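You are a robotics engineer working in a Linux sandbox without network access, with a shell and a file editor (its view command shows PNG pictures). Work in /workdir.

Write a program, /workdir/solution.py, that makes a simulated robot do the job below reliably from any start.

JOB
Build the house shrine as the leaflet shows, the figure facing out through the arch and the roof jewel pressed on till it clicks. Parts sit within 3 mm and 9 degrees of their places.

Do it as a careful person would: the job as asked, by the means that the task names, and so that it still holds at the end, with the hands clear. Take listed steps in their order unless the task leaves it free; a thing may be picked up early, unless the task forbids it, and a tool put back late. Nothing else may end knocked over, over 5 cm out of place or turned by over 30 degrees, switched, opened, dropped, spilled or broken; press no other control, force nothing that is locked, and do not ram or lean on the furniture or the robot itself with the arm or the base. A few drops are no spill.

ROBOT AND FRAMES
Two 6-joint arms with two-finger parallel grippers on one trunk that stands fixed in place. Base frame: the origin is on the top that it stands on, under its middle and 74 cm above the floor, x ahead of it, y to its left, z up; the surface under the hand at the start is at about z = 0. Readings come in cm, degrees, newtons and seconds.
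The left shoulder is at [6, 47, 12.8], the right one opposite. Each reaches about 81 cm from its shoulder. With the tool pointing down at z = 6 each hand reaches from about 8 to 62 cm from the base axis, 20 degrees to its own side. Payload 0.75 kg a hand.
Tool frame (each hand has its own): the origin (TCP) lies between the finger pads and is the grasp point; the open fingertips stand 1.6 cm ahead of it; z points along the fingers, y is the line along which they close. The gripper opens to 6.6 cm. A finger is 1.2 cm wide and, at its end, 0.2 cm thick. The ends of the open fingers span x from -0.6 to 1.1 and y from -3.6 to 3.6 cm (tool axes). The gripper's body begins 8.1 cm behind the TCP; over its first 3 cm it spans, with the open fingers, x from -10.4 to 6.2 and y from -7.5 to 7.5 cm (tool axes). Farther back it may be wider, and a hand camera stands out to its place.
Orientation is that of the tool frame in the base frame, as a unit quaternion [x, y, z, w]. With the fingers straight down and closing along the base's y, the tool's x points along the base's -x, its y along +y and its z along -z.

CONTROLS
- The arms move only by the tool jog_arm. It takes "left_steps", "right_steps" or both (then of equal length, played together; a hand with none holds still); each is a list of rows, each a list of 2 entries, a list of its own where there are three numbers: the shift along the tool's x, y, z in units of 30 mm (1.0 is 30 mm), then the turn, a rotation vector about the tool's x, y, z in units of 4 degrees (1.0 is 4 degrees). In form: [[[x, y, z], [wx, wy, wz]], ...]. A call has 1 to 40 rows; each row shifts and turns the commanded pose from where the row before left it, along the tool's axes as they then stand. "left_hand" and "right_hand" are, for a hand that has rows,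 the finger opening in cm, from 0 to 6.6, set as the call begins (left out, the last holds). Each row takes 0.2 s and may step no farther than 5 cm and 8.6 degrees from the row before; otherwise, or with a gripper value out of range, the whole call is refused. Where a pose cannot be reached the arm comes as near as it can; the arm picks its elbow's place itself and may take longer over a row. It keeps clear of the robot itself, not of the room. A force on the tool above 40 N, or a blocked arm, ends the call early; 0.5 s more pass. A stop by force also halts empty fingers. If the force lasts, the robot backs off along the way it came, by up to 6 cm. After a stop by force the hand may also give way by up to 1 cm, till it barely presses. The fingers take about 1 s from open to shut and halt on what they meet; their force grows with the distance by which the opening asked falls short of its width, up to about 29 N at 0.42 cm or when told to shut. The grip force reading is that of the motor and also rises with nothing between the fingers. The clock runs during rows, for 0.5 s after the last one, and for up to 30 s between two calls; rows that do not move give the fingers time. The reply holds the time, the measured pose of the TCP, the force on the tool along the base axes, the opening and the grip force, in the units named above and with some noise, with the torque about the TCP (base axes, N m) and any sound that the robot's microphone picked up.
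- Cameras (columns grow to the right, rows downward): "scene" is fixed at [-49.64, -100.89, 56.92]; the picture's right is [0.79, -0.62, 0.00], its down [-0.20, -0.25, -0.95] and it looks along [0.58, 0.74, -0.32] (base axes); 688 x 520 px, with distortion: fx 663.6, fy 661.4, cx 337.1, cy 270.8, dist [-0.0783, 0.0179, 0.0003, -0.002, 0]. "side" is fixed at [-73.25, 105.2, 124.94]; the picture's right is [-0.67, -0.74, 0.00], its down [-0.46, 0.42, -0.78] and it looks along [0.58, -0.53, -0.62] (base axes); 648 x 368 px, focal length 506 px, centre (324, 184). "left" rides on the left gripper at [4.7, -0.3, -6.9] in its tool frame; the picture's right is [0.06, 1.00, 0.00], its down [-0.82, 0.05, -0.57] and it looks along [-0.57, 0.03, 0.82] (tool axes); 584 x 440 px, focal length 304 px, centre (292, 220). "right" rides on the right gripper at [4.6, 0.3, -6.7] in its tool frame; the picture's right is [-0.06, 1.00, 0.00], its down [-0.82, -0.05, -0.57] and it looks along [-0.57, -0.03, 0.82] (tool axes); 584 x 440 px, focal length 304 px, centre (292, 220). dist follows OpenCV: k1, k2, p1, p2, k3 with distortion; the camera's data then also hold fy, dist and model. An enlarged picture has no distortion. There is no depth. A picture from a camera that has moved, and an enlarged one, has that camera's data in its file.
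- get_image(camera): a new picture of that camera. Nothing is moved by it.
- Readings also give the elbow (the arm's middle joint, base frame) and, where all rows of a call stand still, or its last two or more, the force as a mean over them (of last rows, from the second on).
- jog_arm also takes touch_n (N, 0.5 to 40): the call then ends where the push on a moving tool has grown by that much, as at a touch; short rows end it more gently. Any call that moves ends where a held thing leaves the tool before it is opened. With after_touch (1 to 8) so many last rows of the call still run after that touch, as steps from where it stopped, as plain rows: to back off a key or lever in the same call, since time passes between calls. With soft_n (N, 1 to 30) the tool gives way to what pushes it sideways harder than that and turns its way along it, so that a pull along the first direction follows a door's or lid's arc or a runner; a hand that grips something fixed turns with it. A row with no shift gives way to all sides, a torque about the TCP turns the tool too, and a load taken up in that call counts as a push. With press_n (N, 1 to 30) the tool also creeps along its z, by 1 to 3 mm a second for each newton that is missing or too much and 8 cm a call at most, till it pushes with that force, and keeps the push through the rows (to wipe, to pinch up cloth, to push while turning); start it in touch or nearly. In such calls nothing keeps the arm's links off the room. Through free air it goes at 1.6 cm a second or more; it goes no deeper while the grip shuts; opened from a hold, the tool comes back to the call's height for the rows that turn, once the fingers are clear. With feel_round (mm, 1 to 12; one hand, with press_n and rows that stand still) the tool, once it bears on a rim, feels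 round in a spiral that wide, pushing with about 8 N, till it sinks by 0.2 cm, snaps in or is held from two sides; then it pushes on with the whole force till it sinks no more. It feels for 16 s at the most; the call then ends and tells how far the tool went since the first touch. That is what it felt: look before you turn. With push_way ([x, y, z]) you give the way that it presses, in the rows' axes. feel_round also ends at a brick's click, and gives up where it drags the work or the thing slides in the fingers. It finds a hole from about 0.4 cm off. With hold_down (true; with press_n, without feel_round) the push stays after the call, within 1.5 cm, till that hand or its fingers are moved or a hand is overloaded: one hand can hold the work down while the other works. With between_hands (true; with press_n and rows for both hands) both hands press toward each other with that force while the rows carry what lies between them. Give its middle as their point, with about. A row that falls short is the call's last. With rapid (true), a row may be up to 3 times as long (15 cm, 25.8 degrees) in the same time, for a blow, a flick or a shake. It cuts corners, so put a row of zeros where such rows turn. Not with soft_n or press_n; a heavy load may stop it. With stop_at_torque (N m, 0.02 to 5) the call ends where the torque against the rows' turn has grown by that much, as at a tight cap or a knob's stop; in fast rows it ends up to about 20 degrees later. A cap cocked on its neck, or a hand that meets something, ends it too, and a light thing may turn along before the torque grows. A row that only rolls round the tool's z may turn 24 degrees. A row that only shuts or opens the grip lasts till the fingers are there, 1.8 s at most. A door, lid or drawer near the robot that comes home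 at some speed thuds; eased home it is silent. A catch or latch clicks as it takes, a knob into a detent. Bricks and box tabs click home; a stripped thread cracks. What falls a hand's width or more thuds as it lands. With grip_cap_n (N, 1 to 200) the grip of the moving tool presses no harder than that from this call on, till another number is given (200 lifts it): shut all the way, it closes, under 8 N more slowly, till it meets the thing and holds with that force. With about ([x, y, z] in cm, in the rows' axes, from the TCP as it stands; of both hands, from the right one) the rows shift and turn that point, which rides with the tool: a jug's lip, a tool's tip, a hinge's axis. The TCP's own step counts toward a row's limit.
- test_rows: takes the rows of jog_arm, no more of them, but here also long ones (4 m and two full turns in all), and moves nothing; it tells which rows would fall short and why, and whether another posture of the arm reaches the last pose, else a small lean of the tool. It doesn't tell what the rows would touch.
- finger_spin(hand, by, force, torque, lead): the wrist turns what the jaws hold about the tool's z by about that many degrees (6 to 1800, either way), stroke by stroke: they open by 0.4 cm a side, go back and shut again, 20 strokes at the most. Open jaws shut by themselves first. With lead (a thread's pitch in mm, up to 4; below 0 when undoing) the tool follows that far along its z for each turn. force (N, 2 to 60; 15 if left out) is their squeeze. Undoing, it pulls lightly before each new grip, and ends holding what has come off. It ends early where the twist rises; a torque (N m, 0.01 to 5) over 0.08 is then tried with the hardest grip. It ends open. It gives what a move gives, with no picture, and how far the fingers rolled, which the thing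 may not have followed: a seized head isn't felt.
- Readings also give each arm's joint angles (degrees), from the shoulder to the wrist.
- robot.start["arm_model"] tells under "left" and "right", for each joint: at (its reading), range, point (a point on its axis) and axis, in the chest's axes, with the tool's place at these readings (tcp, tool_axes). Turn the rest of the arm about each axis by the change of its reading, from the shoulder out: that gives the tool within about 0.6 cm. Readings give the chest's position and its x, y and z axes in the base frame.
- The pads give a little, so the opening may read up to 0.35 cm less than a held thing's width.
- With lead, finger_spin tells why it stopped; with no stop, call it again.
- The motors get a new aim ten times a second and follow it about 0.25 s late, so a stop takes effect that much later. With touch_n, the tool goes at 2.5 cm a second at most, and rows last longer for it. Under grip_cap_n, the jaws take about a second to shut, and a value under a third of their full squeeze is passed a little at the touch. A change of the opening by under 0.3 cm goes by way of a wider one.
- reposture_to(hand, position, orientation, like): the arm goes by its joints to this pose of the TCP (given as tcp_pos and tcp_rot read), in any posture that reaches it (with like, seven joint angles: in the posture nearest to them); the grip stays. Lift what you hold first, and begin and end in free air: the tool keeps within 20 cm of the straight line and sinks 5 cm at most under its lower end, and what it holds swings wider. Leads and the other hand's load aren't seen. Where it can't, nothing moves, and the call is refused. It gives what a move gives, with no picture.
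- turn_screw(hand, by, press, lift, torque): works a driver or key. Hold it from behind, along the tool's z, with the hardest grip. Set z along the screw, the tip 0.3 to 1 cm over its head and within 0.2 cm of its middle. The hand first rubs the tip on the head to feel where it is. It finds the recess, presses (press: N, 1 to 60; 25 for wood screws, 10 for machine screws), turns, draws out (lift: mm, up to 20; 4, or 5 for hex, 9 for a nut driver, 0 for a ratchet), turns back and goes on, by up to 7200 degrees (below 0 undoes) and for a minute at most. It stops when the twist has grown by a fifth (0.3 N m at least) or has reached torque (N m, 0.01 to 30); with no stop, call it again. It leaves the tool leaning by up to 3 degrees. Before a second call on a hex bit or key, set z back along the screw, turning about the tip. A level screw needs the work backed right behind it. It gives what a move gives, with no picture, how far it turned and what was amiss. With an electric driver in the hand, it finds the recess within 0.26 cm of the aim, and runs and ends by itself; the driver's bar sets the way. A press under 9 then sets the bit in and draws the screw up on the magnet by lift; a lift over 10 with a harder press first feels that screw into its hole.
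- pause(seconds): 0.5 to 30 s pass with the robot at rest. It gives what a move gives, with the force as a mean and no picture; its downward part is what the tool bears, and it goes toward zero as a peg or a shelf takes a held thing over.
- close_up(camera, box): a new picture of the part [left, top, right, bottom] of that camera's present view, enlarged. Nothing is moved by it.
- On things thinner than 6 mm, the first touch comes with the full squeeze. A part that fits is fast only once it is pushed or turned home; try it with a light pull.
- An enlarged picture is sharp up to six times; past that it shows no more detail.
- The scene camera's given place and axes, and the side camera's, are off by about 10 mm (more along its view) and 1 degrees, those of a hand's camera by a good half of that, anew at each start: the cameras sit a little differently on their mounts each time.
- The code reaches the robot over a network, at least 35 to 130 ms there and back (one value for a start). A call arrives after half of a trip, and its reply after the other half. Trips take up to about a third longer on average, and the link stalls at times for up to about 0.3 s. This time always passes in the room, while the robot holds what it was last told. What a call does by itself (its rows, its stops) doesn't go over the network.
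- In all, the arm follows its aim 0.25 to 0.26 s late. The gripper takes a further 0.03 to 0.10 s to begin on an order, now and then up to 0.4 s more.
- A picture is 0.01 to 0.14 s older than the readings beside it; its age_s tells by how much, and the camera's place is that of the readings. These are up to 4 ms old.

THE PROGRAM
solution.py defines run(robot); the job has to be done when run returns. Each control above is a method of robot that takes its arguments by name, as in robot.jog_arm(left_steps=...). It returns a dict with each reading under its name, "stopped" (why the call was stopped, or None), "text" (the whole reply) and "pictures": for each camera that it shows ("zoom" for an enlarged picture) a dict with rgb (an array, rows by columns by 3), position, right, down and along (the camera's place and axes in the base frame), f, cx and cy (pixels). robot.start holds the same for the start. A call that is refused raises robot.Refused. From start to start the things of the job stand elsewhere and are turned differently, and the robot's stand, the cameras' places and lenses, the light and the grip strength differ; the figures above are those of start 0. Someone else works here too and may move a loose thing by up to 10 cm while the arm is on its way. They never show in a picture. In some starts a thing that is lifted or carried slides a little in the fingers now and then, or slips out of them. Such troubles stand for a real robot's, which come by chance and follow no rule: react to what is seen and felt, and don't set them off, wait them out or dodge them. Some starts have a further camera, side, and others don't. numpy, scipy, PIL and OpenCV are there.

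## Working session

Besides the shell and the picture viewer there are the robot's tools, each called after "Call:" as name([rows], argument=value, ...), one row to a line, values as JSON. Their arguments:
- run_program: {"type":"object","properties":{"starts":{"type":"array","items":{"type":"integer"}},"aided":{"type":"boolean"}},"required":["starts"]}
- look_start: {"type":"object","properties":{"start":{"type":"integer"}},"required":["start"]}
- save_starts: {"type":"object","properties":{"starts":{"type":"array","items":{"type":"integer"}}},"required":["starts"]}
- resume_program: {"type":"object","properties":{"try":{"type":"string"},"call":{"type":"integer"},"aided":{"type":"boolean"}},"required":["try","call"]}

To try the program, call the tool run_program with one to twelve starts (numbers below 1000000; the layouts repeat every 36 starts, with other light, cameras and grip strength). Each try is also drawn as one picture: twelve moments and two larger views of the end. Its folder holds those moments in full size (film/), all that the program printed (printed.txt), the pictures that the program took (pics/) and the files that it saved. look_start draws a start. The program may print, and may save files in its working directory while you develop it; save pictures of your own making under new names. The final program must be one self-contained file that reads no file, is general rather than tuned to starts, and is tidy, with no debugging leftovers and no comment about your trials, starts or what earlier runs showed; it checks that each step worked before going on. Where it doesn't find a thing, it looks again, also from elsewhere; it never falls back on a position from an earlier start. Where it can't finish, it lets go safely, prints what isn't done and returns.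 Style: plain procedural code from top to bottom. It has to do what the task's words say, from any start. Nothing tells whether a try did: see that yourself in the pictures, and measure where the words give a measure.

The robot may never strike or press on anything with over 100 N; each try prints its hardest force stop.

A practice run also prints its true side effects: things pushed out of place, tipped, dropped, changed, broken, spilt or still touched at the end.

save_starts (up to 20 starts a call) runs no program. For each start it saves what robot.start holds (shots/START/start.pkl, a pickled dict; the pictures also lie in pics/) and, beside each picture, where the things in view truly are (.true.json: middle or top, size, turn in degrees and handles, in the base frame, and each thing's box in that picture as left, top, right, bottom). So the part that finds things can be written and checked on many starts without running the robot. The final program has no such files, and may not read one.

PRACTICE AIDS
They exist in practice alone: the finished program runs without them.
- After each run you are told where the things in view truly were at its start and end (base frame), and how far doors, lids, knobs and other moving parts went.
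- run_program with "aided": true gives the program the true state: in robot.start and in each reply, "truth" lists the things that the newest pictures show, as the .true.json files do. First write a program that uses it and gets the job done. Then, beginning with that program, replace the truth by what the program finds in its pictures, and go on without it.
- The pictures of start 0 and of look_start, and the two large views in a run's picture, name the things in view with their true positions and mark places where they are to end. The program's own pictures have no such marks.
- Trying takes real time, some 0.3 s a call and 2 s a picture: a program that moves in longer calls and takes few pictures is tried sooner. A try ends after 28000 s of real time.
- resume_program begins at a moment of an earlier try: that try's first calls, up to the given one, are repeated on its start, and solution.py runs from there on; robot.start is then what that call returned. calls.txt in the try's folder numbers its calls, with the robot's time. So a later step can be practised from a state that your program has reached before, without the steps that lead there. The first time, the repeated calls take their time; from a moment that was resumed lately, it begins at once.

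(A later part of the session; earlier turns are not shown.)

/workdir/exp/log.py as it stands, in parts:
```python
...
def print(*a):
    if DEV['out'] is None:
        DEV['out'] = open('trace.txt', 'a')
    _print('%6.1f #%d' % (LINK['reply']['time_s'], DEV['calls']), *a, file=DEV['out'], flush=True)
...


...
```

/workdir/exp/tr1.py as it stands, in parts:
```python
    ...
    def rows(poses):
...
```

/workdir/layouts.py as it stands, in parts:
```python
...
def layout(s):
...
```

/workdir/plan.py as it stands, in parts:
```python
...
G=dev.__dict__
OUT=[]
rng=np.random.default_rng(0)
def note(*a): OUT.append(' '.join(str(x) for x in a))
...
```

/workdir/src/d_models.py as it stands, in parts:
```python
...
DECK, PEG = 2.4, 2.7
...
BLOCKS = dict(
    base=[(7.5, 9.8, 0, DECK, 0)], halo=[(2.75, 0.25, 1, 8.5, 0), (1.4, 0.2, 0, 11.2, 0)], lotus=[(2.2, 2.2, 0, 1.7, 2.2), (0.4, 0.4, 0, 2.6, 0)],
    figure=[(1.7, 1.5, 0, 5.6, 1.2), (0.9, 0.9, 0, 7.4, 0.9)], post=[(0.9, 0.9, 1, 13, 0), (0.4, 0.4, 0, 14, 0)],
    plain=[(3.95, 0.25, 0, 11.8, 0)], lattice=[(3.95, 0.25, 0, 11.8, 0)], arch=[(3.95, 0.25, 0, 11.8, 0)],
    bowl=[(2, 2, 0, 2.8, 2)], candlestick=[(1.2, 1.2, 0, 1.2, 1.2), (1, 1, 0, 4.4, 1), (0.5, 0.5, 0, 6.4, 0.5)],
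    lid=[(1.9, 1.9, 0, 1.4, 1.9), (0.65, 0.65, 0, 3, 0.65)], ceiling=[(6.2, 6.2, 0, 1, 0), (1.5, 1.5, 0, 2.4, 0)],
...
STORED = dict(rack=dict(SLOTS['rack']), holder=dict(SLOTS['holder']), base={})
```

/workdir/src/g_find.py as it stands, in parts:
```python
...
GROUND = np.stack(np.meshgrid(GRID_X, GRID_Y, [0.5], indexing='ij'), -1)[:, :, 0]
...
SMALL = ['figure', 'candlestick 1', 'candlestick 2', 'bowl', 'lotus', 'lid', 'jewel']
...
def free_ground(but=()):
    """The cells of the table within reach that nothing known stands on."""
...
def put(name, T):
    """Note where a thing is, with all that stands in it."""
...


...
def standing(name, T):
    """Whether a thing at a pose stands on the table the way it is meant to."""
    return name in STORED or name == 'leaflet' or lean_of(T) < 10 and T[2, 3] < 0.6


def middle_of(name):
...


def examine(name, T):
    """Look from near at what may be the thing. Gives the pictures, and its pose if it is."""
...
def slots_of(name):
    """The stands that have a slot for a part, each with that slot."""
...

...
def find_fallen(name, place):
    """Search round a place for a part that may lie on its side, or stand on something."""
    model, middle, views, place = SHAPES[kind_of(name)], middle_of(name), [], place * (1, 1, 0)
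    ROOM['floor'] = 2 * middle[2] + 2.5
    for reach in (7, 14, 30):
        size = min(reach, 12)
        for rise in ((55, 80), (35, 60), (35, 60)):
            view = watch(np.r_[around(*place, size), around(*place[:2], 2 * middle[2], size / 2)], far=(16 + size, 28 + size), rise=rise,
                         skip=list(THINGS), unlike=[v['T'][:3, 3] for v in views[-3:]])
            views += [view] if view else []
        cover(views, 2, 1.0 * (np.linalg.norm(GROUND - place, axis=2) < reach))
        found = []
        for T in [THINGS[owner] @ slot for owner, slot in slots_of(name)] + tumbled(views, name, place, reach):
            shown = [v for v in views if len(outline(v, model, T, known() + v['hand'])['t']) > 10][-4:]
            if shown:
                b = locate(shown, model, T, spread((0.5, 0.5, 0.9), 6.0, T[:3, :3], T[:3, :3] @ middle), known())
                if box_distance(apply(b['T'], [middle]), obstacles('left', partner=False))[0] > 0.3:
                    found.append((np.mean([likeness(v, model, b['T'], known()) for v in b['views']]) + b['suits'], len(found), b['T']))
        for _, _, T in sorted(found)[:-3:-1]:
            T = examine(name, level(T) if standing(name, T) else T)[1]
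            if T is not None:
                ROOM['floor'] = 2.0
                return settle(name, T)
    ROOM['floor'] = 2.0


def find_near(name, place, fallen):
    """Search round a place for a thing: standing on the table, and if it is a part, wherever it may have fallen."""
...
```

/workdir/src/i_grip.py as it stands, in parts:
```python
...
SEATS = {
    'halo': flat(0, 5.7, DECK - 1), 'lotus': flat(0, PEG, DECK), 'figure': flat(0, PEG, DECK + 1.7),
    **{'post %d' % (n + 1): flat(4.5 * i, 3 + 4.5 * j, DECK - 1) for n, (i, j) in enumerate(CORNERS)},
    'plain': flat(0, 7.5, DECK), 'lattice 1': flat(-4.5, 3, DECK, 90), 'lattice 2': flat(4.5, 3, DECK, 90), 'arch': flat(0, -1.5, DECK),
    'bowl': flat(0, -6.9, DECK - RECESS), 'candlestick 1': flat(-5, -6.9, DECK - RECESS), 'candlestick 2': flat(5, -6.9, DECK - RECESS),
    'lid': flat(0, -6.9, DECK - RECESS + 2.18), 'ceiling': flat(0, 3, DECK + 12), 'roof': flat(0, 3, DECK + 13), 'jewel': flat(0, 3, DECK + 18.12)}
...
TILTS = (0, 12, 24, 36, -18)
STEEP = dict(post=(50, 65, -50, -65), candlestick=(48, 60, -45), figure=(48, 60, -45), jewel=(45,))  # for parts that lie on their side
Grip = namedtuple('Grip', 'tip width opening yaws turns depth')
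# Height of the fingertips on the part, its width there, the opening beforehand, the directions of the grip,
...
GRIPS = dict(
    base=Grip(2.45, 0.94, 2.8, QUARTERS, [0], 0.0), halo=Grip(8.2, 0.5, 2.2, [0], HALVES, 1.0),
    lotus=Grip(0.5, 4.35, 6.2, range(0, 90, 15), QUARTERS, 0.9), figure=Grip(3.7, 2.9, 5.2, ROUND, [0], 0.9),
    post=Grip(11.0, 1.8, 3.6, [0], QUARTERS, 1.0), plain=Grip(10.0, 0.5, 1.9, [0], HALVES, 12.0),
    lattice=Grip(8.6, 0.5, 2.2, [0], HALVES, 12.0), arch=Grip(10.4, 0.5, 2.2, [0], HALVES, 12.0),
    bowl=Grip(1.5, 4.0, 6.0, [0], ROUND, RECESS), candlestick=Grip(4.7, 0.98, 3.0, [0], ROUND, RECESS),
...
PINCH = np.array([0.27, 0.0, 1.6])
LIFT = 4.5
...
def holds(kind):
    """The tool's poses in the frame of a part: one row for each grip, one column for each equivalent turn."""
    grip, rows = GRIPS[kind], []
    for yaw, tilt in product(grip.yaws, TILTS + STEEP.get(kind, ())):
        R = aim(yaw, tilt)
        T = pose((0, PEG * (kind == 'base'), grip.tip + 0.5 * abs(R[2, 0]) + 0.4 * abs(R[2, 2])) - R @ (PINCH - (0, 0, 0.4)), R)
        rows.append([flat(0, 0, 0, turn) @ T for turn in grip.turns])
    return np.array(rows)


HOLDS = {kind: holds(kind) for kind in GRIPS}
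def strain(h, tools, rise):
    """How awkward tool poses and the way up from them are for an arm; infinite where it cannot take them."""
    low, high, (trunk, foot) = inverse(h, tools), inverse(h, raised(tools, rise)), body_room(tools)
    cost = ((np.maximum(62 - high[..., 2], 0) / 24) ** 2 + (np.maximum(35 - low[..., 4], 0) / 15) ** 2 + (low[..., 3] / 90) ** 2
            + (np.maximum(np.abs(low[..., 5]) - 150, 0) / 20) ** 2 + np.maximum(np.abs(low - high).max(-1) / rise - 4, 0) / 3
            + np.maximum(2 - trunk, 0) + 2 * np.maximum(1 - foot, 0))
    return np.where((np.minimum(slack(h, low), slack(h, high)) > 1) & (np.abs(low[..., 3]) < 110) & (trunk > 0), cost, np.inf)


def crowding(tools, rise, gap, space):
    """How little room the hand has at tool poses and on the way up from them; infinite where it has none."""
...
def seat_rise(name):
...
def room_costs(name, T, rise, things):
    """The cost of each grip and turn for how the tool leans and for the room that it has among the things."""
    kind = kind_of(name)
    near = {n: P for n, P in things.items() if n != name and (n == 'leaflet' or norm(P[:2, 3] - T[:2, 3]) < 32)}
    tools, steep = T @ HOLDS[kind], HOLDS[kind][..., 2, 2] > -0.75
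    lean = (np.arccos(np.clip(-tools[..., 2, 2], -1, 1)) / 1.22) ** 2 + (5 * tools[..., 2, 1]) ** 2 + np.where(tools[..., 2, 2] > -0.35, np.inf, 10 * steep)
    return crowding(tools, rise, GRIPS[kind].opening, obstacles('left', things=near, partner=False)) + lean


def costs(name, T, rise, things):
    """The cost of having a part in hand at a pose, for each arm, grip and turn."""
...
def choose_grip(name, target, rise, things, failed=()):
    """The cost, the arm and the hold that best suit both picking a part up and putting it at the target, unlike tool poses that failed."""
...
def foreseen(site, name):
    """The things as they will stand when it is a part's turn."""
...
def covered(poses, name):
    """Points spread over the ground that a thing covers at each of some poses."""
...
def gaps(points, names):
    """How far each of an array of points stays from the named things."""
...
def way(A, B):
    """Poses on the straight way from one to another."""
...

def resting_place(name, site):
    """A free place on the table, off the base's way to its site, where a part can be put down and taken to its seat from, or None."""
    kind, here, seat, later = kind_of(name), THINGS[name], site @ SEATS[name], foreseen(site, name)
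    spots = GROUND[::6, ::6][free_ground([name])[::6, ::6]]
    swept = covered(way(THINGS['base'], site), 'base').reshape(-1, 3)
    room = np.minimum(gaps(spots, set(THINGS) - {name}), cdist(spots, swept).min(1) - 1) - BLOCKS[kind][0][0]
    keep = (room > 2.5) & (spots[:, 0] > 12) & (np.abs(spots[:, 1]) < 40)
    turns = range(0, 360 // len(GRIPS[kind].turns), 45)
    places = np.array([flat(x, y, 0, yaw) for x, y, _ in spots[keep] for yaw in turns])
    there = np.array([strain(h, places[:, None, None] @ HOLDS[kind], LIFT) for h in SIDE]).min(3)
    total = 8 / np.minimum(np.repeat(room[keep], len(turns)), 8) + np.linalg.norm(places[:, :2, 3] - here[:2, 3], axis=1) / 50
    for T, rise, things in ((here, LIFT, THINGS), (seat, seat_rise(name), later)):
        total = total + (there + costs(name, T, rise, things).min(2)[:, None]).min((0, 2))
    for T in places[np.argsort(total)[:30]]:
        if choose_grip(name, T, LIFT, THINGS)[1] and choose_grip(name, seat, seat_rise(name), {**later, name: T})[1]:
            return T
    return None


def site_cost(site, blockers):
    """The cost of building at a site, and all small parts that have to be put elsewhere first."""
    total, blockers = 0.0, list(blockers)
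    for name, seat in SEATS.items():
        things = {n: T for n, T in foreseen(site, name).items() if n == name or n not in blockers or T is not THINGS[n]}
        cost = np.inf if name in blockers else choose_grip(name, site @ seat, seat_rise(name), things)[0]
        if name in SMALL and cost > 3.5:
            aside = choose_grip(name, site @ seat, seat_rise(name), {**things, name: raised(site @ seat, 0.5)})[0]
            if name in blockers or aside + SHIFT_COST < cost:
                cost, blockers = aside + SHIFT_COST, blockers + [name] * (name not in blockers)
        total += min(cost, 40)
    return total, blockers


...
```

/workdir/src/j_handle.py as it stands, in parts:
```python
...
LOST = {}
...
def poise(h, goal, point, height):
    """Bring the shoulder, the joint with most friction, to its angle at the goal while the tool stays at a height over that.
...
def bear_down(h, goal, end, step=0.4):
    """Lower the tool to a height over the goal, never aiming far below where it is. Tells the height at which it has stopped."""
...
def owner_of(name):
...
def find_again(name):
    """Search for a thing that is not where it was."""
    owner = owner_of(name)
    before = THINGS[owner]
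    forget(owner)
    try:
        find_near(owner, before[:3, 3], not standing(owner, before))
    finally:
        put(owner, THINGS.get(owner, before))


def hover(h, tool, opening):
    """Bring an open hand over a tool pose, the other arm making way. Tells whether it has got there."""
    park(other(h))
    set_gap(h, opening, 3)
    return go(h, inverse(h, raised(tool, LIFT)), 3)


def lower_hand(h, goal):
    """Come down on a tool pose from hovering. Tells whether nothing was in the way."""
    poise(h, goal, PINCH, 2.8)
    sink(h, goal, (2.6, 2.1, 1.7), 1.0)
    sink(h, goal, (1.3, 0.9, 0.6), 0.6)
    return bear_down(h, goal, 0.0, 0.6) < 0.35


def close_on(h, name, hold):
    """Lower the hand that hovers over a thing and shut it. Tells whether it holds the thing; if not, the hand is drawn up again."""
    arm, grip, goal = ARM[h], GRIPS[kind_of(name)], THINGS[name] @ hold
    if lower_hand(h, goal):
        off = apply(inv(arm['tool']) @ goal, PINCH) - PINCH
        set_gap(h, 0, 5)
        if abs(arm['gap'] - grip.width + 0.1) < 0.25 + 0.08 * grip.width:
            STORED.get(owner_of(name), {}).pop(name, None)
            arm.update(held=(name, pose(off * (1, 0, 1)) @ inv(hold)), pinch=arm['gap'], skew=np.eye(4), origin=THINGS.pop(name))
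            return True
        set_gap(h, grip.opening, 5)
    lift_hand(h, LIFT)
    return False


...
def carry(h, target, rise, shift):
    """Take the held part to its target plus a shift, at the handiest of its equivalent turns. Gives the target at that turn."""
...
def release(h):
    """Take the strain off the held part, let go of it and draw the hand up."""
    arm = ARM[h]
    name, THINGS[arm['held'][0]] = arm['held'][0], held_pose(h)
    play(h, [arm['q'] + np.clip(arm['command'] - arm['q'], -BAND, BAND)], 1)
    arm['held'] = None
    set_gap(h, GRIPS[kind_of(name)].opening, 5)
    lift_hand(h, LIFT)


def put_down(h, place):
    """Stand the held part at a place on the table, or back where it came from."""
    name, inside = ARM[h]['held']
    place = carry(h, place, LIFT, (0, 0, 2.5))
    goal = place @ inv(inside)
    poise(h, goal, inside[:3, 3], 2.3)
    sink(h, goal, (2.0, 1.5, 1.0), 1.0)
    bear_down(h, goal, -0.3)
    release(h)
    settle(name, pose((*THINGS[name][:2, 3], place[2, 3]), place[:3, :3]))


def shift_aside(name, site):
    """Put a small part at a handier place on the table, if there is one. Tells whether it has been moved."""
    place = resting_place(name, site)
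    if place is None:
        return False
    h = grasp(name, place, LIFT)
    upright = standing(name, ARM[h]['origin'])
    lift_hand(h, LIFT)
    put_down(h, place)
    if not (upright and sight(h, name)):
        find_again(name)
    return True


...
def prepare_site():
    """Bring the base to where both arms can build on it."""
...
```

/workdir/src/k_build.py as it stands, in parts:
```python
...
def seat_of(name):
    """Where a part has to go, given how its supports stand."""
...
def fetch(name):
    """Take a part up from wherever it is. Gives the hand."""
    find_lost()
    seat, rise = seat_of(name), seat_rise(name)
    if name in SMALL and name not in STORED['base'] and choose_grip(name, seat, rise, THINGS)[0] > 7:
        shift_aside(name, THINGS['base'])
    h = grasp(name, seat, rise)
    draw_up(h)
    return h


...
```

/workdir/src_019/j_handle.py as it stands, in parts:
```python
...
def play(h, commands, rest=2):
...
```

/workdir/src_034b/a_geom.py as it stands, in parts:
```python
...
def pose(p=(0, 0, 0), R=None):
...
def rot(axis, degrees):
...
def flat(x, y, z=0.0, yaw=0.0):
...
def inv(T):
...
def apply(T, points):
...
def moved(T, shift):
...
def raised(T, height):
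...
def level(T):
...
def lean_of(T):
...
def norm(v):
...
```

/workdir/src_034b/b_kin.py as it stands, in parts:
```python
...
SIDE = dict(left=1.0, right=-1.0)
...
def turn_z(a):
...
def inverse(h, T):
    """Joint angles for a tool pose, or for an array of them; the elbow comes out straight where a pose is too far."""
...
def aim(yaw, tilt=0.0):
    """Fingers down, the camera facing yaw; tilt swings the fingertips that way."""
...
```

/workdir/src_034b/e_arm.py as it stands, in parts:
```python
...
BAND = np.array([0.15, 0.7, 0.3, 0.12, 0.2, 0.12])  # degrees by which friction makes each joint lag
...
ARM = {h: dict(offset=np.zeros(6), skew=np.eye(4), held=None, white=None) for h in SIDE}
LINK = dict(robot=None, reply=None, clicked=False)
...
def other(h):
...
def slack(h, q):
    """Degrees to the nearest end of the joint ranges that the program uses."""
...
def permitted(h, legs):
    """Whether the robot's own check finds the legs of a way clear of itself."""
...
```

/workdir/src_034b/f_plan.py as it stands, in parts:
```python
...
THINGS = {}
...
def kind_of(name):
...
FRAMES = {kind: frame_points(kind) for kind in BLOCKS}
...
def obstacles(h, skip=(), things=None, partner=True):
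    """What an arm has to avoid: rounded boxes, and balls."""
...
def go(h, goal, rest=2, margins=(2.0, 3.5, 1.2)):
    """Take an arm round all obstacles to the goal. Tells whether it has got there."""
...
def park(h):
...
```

```bash
cd /workdir; cp -r src src_035; python - <<'E'
import re
def sub(f,a,b):
    s=open(f).read(); assert s.count(a)==1,(f,a,s.count(a)); open(f,'w').write(s.replace(a,b))
g='src/g_find.py'
sub(g,"""    return name in STORED or name == 'leaflet' or lean_of(T) < 10 and T[2, 3] < 0.6""",
"""    return name in STORED or name == 'leaflet' or lean_of(T) < 10 and T[2, 3] < 0.6 and not slots_of(name)""")
sub(g,"for reach in (7, 14, 30):","for reach in (7, 14, 9, 30, 18):")
sub(g,"""            T = examine(name, level(T) if standing(name, T) else T)[1]
            if T is not None:""","""            closer, T = examine(name, level(T) if standing(name, T) else T)
            views += closer
            if T is not None:""")
i='src/i_grip.py'
sub(i,"""STEEP = dict(post=(50, 65, -50, -65), candlestick=(48, 60, -45), figure=(48, 60, -45), jewel=(45,))  # for parts that lie on their side
""","""# For parts that lie on their side: tilts that serve to stand them up, and places along them where they can be gripped square on.
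STEEP = dict(post=(50, 65, -50, -65), candlestick=(48, 60, -45), figure=(48, 60, -45), jewel=(45,))
STATIONS = dict(post=(3.5, 7.0, 10.5), candlestick=(2.1, 5.3), figure=(2.4,), jewel=(1.4,))
""")
sub(i,"""    grip, rows = GRIPS[kind], []
    for yaw, tilt in product(grip.yaws, TILTS + STEEP.get(kind, ())):
        R = aim(yaw, tilt)
        T = pose((0, PEG * (kind == 'base'), grip.tip + 0.5 * abs(R[2, 0]) + 0.4 * abs(R[2, 2])) - R @ (PINCH - (0, 0, 0.4)), R)
        rows.append([flat(0, 0, 0, turn) @ T for turn in grip.turns])
""","""    grip, rows = GRIPS[kind], []
    ways = [(tilt, grip.tip) for tilt in TILTS + STEEP.get(kind, ())] + [(tilt, z - 0.5) for tilt in (90, -90) for z in STATIONS.get(kind, ())]
    for yaw, (tilt, tip) in product(grip.yaws, ways):
        R = aim(yaw, tilt)
        T = pose((0, PEG * (kind == 'base'), tip + 0.5 * abs(R[2, 0]) + 0.4 * abs(R[2, 2])) - R @ (PINCH - (0, 0, 0.4)), R)
        rows.append([flat(0, 0, 0, turn) @ T for turn in grip.turns])
""")
sub(i,"""            + np.maximum(2 - trunk, 0) + 2 * np.maximum(1 - foot, 0))
    return np.where((np.minimum(slack(h, low), slack(h, high)) > 1) & (np.abs(low[..., 3]) < 110) & (trunk > 0), cost, np.inf)""",
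"""            + np.maximum(2 - trunk, 0) + np.maximum(2.6 - foot, 0) + np.maximum(1 - foot, 0)
            + (np.arccos(np.clip(-tools[..., 2, 2], -1, 1)) / 1.22) ** 2 + (5 * tools[..., 2, 1]) ** 2)
    able = (np.minimum(slack(h, low), slack(h, high)) > 1) & (np.abs(low[..., 3]) < 110) & (trunk > 0) & (tools[..., 2, 2] < -0.35)
    return np.where(able, cost, np.inf)""")
sub(i,'''    """The cost of each grip and turn for how the tool leans and for the room that it has among the things."""''',
'''    """The cost of each grip and turn for the room that it has among the things; steep grips are a last resort."""''')
sub(i,"""    tools, steep = T @ HOLDS[kind], HOLDS[kind][..., 2, 2] > -0.75
    lean = (np.arccos(np.clip(-tools[..., 2, 2], -1, 1)) / 1.22) ** 2 + (5 * tools[..., 2, 1]) ** 2 + np.where(tools[..., 2, 2] > -0.35, np.inf, 10 * steep)
    return crowding(tools, rise, GRIPS[kind].opening, obstacles('left', things=near, partner=False)) + lean
""","""    space, steep = obstacles('left', things=near, partner=False), HOLDS[kind][..., 2, 2] > -0.75
    return crowding(T @ HOLDS[kind], rise, GRIPS[kind].opening, space) + 10 * steep
""")
s=open(i).read()
a=s.index("def resting_place"); b=s.index("def site_cost")
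s=s[:a]+'''def on_its_side(name):
    """The attitude in which a toppled part lies level on the table, about its middle, with the same side down."""
    x, y, _ = -THINGS[name][2, :3]
    return pose((0, 0, BLOCKS[kind_of(name)][0][1]), rot('y', 90) @ turn_z(-np.arctan2(y, x))) @ pose(-middle_of(name))


def resting_place(name, site, lying):
    """A free place on the table, off the base's way to its site, where a part can be stood or laid and be taken on from, or None."""
    kind, here, seat, later = kind_of(name), THINGS[name], site @ SEATS[name], foreseen(site, name)
    attitude, turns = (on_its_side(name), range(0, 360, 45)) if lying else (np.eye(4), range(0, 360 // len(GRIPS[kind].turns), 45))
    spots = GROUND[::6, ::6][free_ground([name])[::6, ::6]]
    swept = covered(way(THINGS['base'], site), 'base').reshape(-1, 3)
    room = np.minimum(gaps(spots, set(THINGS) - {name}), cdist(spots, swept).min(1) - 1) - np.abs(apply(attitude, FRAMES[kind])[:, :2]).max()
    keep = (room > 2.5) & (spots[:, 0] > 12) & (np.abs(spots[:, 1]) < 40)
    places = np.reshape([flat(x, y, 0, yaw) for x, y, _ in spots[keep] for yaw in turns], (-1, 4, 4)) @ attitude
    there = np.array([[strain(h, places[:, None] @ row, LIFT).min(1) for row in HOLDS[kind]] for h in SIDE])
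    stood_next = lying and name in SMALL
    onward = np.where(HOLDS[kind][:, 0, 2, 2] < -0.35, 0, np.inf) if stood_next else costs(name, seat, seat_rise(name), later).min(2)
    total = 8 / np.minimum(np.repeat(room[keep], len(turns)), 8) + np.linalg.norm(places[:, :2, 3] - here[:2, 3], axis=1) / 50
    for cost in (costs(name, here, LIFT, THINGS).min(2), onward):
        total = total + (there + cost[..., None]).min((0, 1))
    for T in places[np.argsort(total)[:min(30, np.isfinite(total).sum())]]:
        if choose_grip(name, T, LIFT, THINGS)[1] and (stood_next or choose_grip(name, seat, seat_rise(name), {**later, name: T})[1]):
            return T
    return None


'''+s[b:]
open(i,'w').write(s)
j='src/j_handle.py'
sub(j,"""    return go(h, inverse(h, raised(tool, LIFT)), 3)
""","""    return go(h, inverse(h, raised(tool, LIFT)), 3) and permitted(h, [[inverse(h, tool)]])
""")
sub(j,'''Tells whether it has got there."""
    park(other(h))
    set_gap''','''Tells whether it has got there and may come down."""
    park(other(h))
    set_gap''')
sub(j,'''    """Come down on a tool pose from hovering. Tells whether nothing was in the way."""''','''    """Come down on a tool pose from hovering. Tells the height over it at which the hand has stopped."""''')
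sub(j,"""    return bear_down(h, goal, 0.0, 0.6) < 0.35
""","""    return bear_down(h, goal, 0.0, 0.6)


def ease(h):
    \"\"\"Take the strain off what the hand bears on.\"\"\"
    arm = ARM[h]
    play(h, [arm['q'] + np.clip(arm['command'] - arm['q'], -BAND, BAND)], 1)
""")
sub(j,"""    if lower_hand(h, goal):
        off = apply(inv(arm['tool']) @ goal, PINCH) - PINCH
""","""    toppled, tips = lean_of(THINGS[name]) > 45, apply(goal, list(product((-0.25, 0.8), (-grip.opening / 2, grip.opening / 2), [1.6])))
    if lower_hand(h, raised(goal, toppled * max(0.4 - tips[:, 2].min(), 0))) < 0.35 + 0.5 * toppled:
        if toppled:
            ease(h)
        off = apply(inv(arm['tool']) @ goal, PINCH) - PINCH
""")
sub(j,"""    play(h, [arm['q'] + np.clip(arm['command'] - arm['q'], -BAND, BAND)], 1)
    arm['held'] = None
""","""    ease(h)
    arm['held'] = None
""")
sub(j,'''    """Take the strain off the held part, let go of it and draw the hand up."""''','''    """Let go of the held part gently, and draw the hand up."""''')
sub(j,'''    """Stand the held part at a place on the table, or back where it came from."""''','''    """Put the held part at a place on the table, or back where it came from."""''')
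sub(j,"""    poise(h, goal, inside[:3, 3], 2.3)
""","""    poise(h, goal, inside[:3, 3] if lean_of(place) < 45 else PINCH, 2.3)
""")
sub(j,'''    """Put a small part at a handier place on the table, if there is one. Tells whether it has been moved."""
    place = resting_place(name, site)
    if place is None:
''','''    """Stand a small part at a handier place on the table; lay a toppled part that cannot be stood up in a handier way.
    Tells whether it has been moved."""
    place = resting_place(name, site, False) if name in SMALL else None
    if place is None and kind_of(name) in STATIONS and lean_of(THINGS[name]) > 45:
        place = resting_place(name, site, True)
    if place is None:
''')
k='src/k_build.py'
sub(k,"        if lower_hand(h, goal):\n","        if lower_hand(h, goal) < 0.35:\n")
sub(k,"""    if name in SMALL and name not in STORED['base'] and choose_grip(name, seat, rise, THINGS)[0] > 7:
        shift_aside(name, THINGS['base'])
""","""    for first in (True, False):
        movable = first and name in SMALL and name not in STORED['base'] or lean_of(THINGS[name]) > 45
        if movable and choose_grip(name, seat, rise, THINGS)[0] > (7 if name in SMALL else 40):
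            shift_aside(name, THINGS['base'])
""")
E
./build.sh exp/log.py; cat exp/drop.py; cat plan.py; cat t2.py; grep -n "resting_place\|shift_aside" *.py exp/*.py | grep -v solution
```

```text
2524 solution.py


# ---- practice only: let parts fall to rehearse the recovery
START = int(re.findall(r'start(\d+)', os.getcwd())[-1])
PLANS = [
    {'halo': (0, 0), 'post 1': (2.0, 0), 'post 2': (3, 10), 'plain': (0.4, 0), 'candlestick 1': (1, 35)},
    {'lotus': (2, 10), 'figure': (1, 30), 'post 1': (3, 6), 'post 2': (0, 0), 'bowl': (2, 10), 'lid': (2, 10)},
    {'post 1': (1.2, 3), 'post 2': (4, 0), 'candlestick 1': (2, 30), 'candlestick 2': (2, 5), 'bowl': (1, 25), 'lid': (1, 25)},
]
PLAN = dict(PLANS[START % 3])
DEV.update(limit=1350, only=list(PLAN))


@wrapped('fetch')
def _(inner, name):
    h = inner(name)
    if name in PLAN:
        shift, tilt = PLAN.pop(name)
        a = DICE.uniform(0, 6.28)
        goal = nudge(ARM[h]['tool'], np.r_[shift * np.cos(a), shift * np.sin(a), -1.0 * (tilt > 20), 0, 0, 0]) @ pose(R=rot('y', -tilt))
        if slack(h, inverse(h, goal)) > 0 and shift + tilt:
            follow(h, [straight(h, ARM[h]['tool'], goal)], 1, 0.5)
        set_gap(h, ARM[h]['gap'] + 1.0, 8)
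        set_gap(h, 0, 5)
        print('DROPPED', name, held_pose(h)[:3, 3])
        DEV['score'] += 'D'
        raise Trouble('dropped for practice')
    return h


@wrapped('seat_part')
def _(inner, name):
    if name not in DEV['only'] or any(s not in STORED['base'] for s in SUPPORTS.get(name, [])):
        return
    try:
        inner(name)
    except Trouble as t:
        if 'time limit' in str(t):
            raise
        DEV['score'] += 'F'
        LOST.clear()
        for h in SIDE:
            if ARM[h]['held']:
                let_go(h)


@wrapped('tumbled')
def _(inner, views, name, place, reach):
    found = inner(views, name, place, reach)
    n = record('tumbled', name=name, views=[slim(v) for v in views], place=place, reach=reach, found=found, state=pickle.dumps(state()))
    print('  tumbled', n, name, reach, len(views), [(np.round(T[:3, 3], 1).tolist(), round(lean_of(T))) for T in found[:3]])
    return found


@wrapped('settle')
def _(inner, name, T):
    inner(name, T)
    print('  settled', name, T[:3, 3], round(lean_of(T)), owner_of(name))


@wrapped('find_near')
def _(inner, name, place, fallen):
    if name in DEV.setdefault('gone', []):
        raise Trouble('gone')
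    try:
        inner(name, place, fallen)
    except Trouble:
        DEV['gone'].append(name)
        raise
"""planning-only rehearsal: python plan.py LAYOUT..."""
import sys,time,traceback
import dev
from layouts import *
G=dev.__dict__
OUT=[]
rng=np.random.default_rng(0)
def note(*a): OUT.append(' '.join(str(x) for x in a))
def play_(h,commands,rest=2,**o):
    arm=ARM[h]
    for q in commands:
        tr,ft=body_room(forward(h,q))
        if slack(h,q)<-4 and q[2]>20: note('LIMIT',h,np.round(q))
        if ft<-.5: W['foot']=min(W.get('foot',0),round(float(ft),1))
        arm.update(q=np.array(q),command=np.array(q),tool=forward(h,q))
    if h+'_hand' in o: arm['gap']=o[h+'_hand'] or GRIPS[kind_of(W['name'])].width-.1
    W['t']+=.2*(len(commands)+rest)+.6
    return True
G['permitted']=lambda h,legs:True;G['play']=play_;G['BAND'][:]=0;G['DRAG'][:]=0
G['sight']=lambda h,name:True
G['skewed_look']=lambda h,points,give:dict(partner=ARM[other(h)]['q'].copy(),hand=[])
def gauge_(name,views,guess,doubt,held,least,yaws=(0,)):
    if held: return guess
    return nudge(guess,rng.normal(size=6)*(.04,.04,.03,.008,.008,.008))
G['gauge']=gauge_
G['look']=lambda h,p=None:dict(T=camera(h)['T'])
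def examine_(name,T):
    if not watch(bounds(name,T,1.),far=(30,45),rise=(50,75),skip=[name]+list(STORED.get(name,{}))): note('NOWATCH',name)
    return [],nudge(T,rng.normal(size=6)*(.3,.3,0,0,0,.02))
G['examine']=examine_
def press_(h,f): LINK['clicked']=ARM[h]['held'][0]=='jewel'
G['press']=press_
def feed_(h,seat): glide(h,goal_of(h,seat),.7);return True
G['feed_panel']=feed_
if os.environ.get('FAST'):
    def observe_(h,name,T,stay,move,give=1.): return []
    G['observe']=observe_
def wrap_(name,f):
    inner=G[name];G[name]=lambda *a,**k:f(inner,*a,**k)
def face_(inner,h,*a,**k):
    r=inner(h,*a,**k)
    if not r: note('noface',W.get('name'),h)
    return r
wrap_('face',face_)
def go_(inner,h,*a,**k):
    r=inner(h,*a,**k)
    if not r: note('nogo',W.get('name'),h,len(a))
    return r
wrap_('go',go_)
def grasp_(inner,name,target,rise):
    W['name']=name;c=choose_grip(name,target,rise,THINGS)[0]
    if c>4: note('cost',name,round(c,1))
    h=inner(name,target,rise);ft=body_room(ARM[h]['tool'])[1]
    if ft<.5: note('foot',name,round(ft,1))
    return h
wrap_('grasp',grasp_)
def aside_(inner,name,site):
    r=inner(name,site);note('aside' if r else 'NOASIDE',name);return r
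wrap_('shift_aside',aside_)
def site_(inner,*a):
    r=inner(*a);note('site',np.round(r[0][:2,3]),round(wrap(yaw_of(r[0])-yaw_of(THINGS['base']))));return r
wrap_('building_site',site_)
G['print']=lambda *a:note('PRINT',*a)
for arg in sys.argv[1:]:
    s=int(arg);layout(s%36);rng=np.random.default_rng(s);W=dict(t=0);OUT.clear();LINK['clicked']=False;LOST.clear();t0=time.process_time()
    for h in SIDE: ARM[h].update(offset=rng.normal(size=6)*(.8,.3,.4,2.5,1.5,2),skew=np.eye(4))
    if s>=36:
        for n in SMALL+['base','roof','ceiling','rack','holder']: put(n,nudge(THINGS[n],rng.normal(size=6)*(.25,.25,0,0,0,.01)))
    try:
        prepare_site()
        for name in SEATS: seat_part(name)
    except Exception as e: note('FAILED',repr(e),*([] if isinstance(e,Trouble) else [traceback.format_exc()]))
    print(s,'t %d cpu %d'%(W['t'],time.process_time()-t0),W.get('foot',''),'|','; '.join(OUT),flush=True)
# mock rehearsal of the recovery: part is put lying near its place
import sys,os,pickle
sys.argv=['mock.py']
from mock import *
n=16;M=Mock(n);G={'MOCK':M}
for f in sorted(glob.glob('/workdir/src/*.py'))+['/workdir/exp/log.py']: exec(compile(open(f).read(),f,'exec'),G)
os.chdir('/tmp/mock_start16')
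M.__dict__.update(pickle.load(open('mock_figure.pkl','rb')));M.start.update(M.reply())
G['DEV'].update(resume='state_figure.pkl',score='',limit=9999)
G['connect'](G['Counted'](M));G['learn_arms']()
for name,r in (('post 1',.9),('candlestick 1',1.1)):
    here=M.T[name]
    for k in range(99):
        T=flat(*(here[:2,3]+rng.normal(size=2)*3),r,rng.uniform(0,360))@pose(R=rot('y',90))
        if G['gaps'](apply(T,FRAMES[kind_of(name)]),set(G['THINGS'])-{name}).min()>1: break
    M.T[name]=T;G['THINGS'].pop(name);G['STORED']['holder'].pop(name,None);G['LOST'][name]=here[:3,3]*(1,1,0)
    t0=time.process_time();G['find_lost']();print('found',name,between(T,G['THINGS'][name])*DEG,time.process_time()-t0)
    try: G['seat_part'](name)
    except Exception as e: print('FAILED',repr(e))
plan.py:59:wrap_('shift_aside',aside_)
```

```bash
cd /workdir; python - <<'E'
def sub(f,a,b):
    s=open(f).read(); assert s.count(a)==1,(f,a,s.count(a)); open(f,'w').write(s.replace(a,b))
sub('src/j_handle.py',"find_near(owner, before[:3, 3], not standing(owner, before))","find_near(owner, apply(before, middle_of(owner)) * (1, 1, 0), not standing(owner, before))")
s=open('plan.py').read()
a=s.index("for arg in sys.argv[1:]:")
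open('plan2.py','w').write(s[:a]+'''
G['find_again']=lambda name:None
def lay(name):
    here=THINGS[name];kind=kind_of(name)
    for k in range(300):
        T=flat(*(here[:2,3]+rng.normal(size=2)*(2+k/30)),BLOCKS[kind][0][1],rng.uniform(0,360))@pose(R=rot('y',90)@rot('z',rng.choice([90,-90])))@pose(-middle_of(name))
        if gaps(apply(T,FRAMES[kind]),set(THINGS)-{name}).min()>.3: break
    STORED['holder'].pop(name,None);THINGS[name]=T
import copy
for arg in sys.argv[1:]:
    s=int(arg);layout(s%36);rng=np.random.default_rng(s);W=dict(t=0);OUT.clear();LINK['clicked']=False;LOST.clear();t0=time.process_time()
    prepare_site();OUT.clear();res=''
    for name in SEATS:
        if kind_of(name) in STEEP and name not in ('post 2','post 3','candlestick 2'):
            lay(name);W['name']=name
            try:
                h=fetch(name);res+=' '+name[:2]+('+' if strain(h,ARM[h]['tool'],0)<99 else '?')
                carry(h,seat_of(name),seat_rise(name),(0,0,4))
            except Exception as e: res+=' '+name[:2]+'F';note('FAILED',repr(e),*([] if isinstance(e,Trouble) else [traceback.format_exc()]))
            for h in SIDE: ARM[h]['held']=None;park(h)
        STORED[owner_of(name)].pop(name) if owner_of(name)!=name else 0
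        STORED['base'][name]=SEATS[name];put('base',THINGS['base'])
    import resource
    print(s,res,'cpu %d'%(time.process_time()-t0),'MB',resource.getrusage(0).ru_maxrss//1024,'|','; '.join(OUT),flush=True)
''')
E
export OMP_NUM_THREADS=1 FAST=1; (timeout 500 python plan2.py 0 1 2 3 4 5 > /tmp/p1.txt 2>&1 &) ; timeout 500 python plan2.py 6 7 8 9 10 11 > /tmp/p2.txt 2>&1; sleep 20; cat /tmp/p1.txt /tmp/p2.txt
```

```text
i_grip:54: RuntimeWarning: invalid value encountered in scalar divide
0  fi? po? po? ca? je? cpu 24 MB 261 | cost figure 25.8; aside figure; cost post 1 26.0; foot post 1 -0.8; aside post 1; cost post 1 22.0; cost post 4 21.0; aside post 4; cost post 4 22.9; cost candlestick 1 20.5; aside candlestick 1; cost candlestick 1 21.7; aside candlestick 1; cost jewel 20.6; aside jewel; cost jewel 24.4; aside jewel
1  fi? po? po? ca? je? cpu 18 MB 261 | cost figure 24.8; aside figure; cost post 1 22.1; cost post 4 22.2; cost candlestick 1 23.2; aside candlestick 1; cost jewel 22.2; aside jewel
2  fiF po? po? ca? je? cpu 20 MB 261 | NOASIDE figure; NOASIDE figure; cost figure inf; FAILED Trouble('no grip on the figure is within reach'); cost post 1 22.5; cost post 4 23.9; cost candlestick 1 35.4; foot candlestick 1 -3.4; aside candlestick 1; cost jewel 22.2; aside jewel
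3  fi? po? po? ca? jeF cpu 22 MB 261 | cost figure 24.2; aside figure; cost figure 21.8; aside figure; cost post 1 26.3; aside post 1; cost post 1 22.7; cost post 4 25.8; cost candlestick 1 32.1; foot candlestick 1 -2.2; aside candlestick 1; NOASIDE jewel; NOASIDE jewel; cost jewel inf; FAILED Trouble('no grip on the jewel is within reach')
4  fi? po? po? ca? je? cpu 22 MB 261 | cost figure 23.7; aside figure; cost post 1 20.5; aside post 1; cost post 1 23.3; cost post 4 24.4; cost candlestick 1 24.1; aside candlestick 1; cost jewel 24.8; aside jewel; cost jewel 22.1; aside jewel
5  fi? po? po? ca? je? cpu 26 MB 268 | cost figure 24.2; aside figure; cost figure 22.0; aside figure; cost post 1 29.4; foot post 1 -2.4; aside post 1; cost post 1 22.9; cost post 4 20.5; aside post 4; cost post 4 23.4; cost candlestick 1 21.7; aside candlestick 1; cost jewel 22.3; aside jewel; cost jewel 24.0; aside jewel
i_grip:54: RuntimeWarning: invalid value encountered in scalar divide
6  fi? po? po? ca? je? cpu 24 MB 285 | cost figure 20.5; aside figure; cost figure 21.8; aside figure; cost post 1 23.9; cost post 4 25.1; cost candlestick 1 23.9; aside candlestick 1; cost jewel 21.2; aside jewel; cost jewel 22.1; aside jewel
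7  fi? po? poF ca? je? cpu 20 MB 285 | cost figure 26.0; aside figure; cost post 1 23.4; NOASIDE post 4; NOASIDE post 4; cost post 4 inf; FAILED Trouble('no grip on the post 4 is within reach'); cost candlestick 1 21.2; aside candlestick 1; cost candlestick 1 21.7; aside candlestick 1; cost jewel 22.6; aside jewel
8  fiF po? po? ca? je? cpu 21 MB 285 | cost figure 21.1; aside figure; cost figure 20.5; aside figure; cost figure inf; FAILED Trouble('no grip on the figure is within reach'); cost post 1 31.1; cost post 4 30.7; foot post 4 -1.3; cost candlestick 1 23.5; aside candlestick 1; cost jewel 22.2; aside jewel
9  fi? po? po? ca? je? cpu 20 MB 285 | cost figure 22.9; aside figure; cost post 1 21.0; aside post 1; cost post 1 22.2; cost post 4 20.5; aside post 4; cost post 4 22.6; cost candlestick 1 22.1; aside candlestick 1; cost jewel 22.8; aside jewel
10  fi? po? po? ca? je? cpu 20 MB 285 | cost figure 22.9; aside figure; cost post 1 23.3; cost post 4 25.5; foot post 4 -0.0; cost candlestick 1 21.8; aside candlestick 1; cost jewel 24.2; aside jewel
11  fi? po? po? ca? je? cpu 21 MB 285 | cost figure 35.1; aside figure; cost post 1 22.2; cost post 4 20.5; aside post 4; cost post 4 22.0; cost candlestick 1 21.6; aside candlestick 1; cost jewel 25.2; aside jewel
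```

```bash
cd /workdir; python - <<'E'
def sub(f,a,b):
    s=open(f).read(); assert s.count(a)==1,(f,a,s.count(a)); open(f,'w').write(s.replace(a,b))
sub('src/k_build.py',"for first in (True, False):","for first in (True, False, False):")
sub('exp/drop.py',"""PLANS = [
    {'halo': (0, 0), 'post 1': (2.0, 0), 'post 2': (3, 10), 'plain': (0.4, 0), 'candlestick 1': (1, 35)},
    {'lotus': (2, 10), 'figure': (1, 30), 'post 1': (3, 6), 'post 2': (0, 0), 'bowl': (2, 10), 'lid': (2, 10)},
    {'post 1': (1.2, 3), 'post 2': (4, 0), 'candlestick 1': (2, 30), 'candlestick 2': (2, 5), 'bowl': (1, 25), 'lid': (1, 25)},
]""","""PLANS = [
    {'post 1': (2.0, 0), 'post 2': (3, 10), 'plain': (0.0, 0), 'candlestick 1': (1, 35)},
    {'lotus': (2, 10), 'figure': (1, 30), 'post 1': (3, 6), 'post 2': (1, 0)},
    {'post 1': (1.2, 3), 'post 2': (4, 0), 'candlestick 1': (2, 30), 'candlestick 2': (2, 15)},
]""")
E
./build.sh exp/log.py exp/drop.py
export OMP_NUM_THREADS=1 FAST=1; (nice -n 19 python plan.py $(seq 36 71) > /tmp/p1.txt 2>&1 &)
```

```text
2593 solution.py
```

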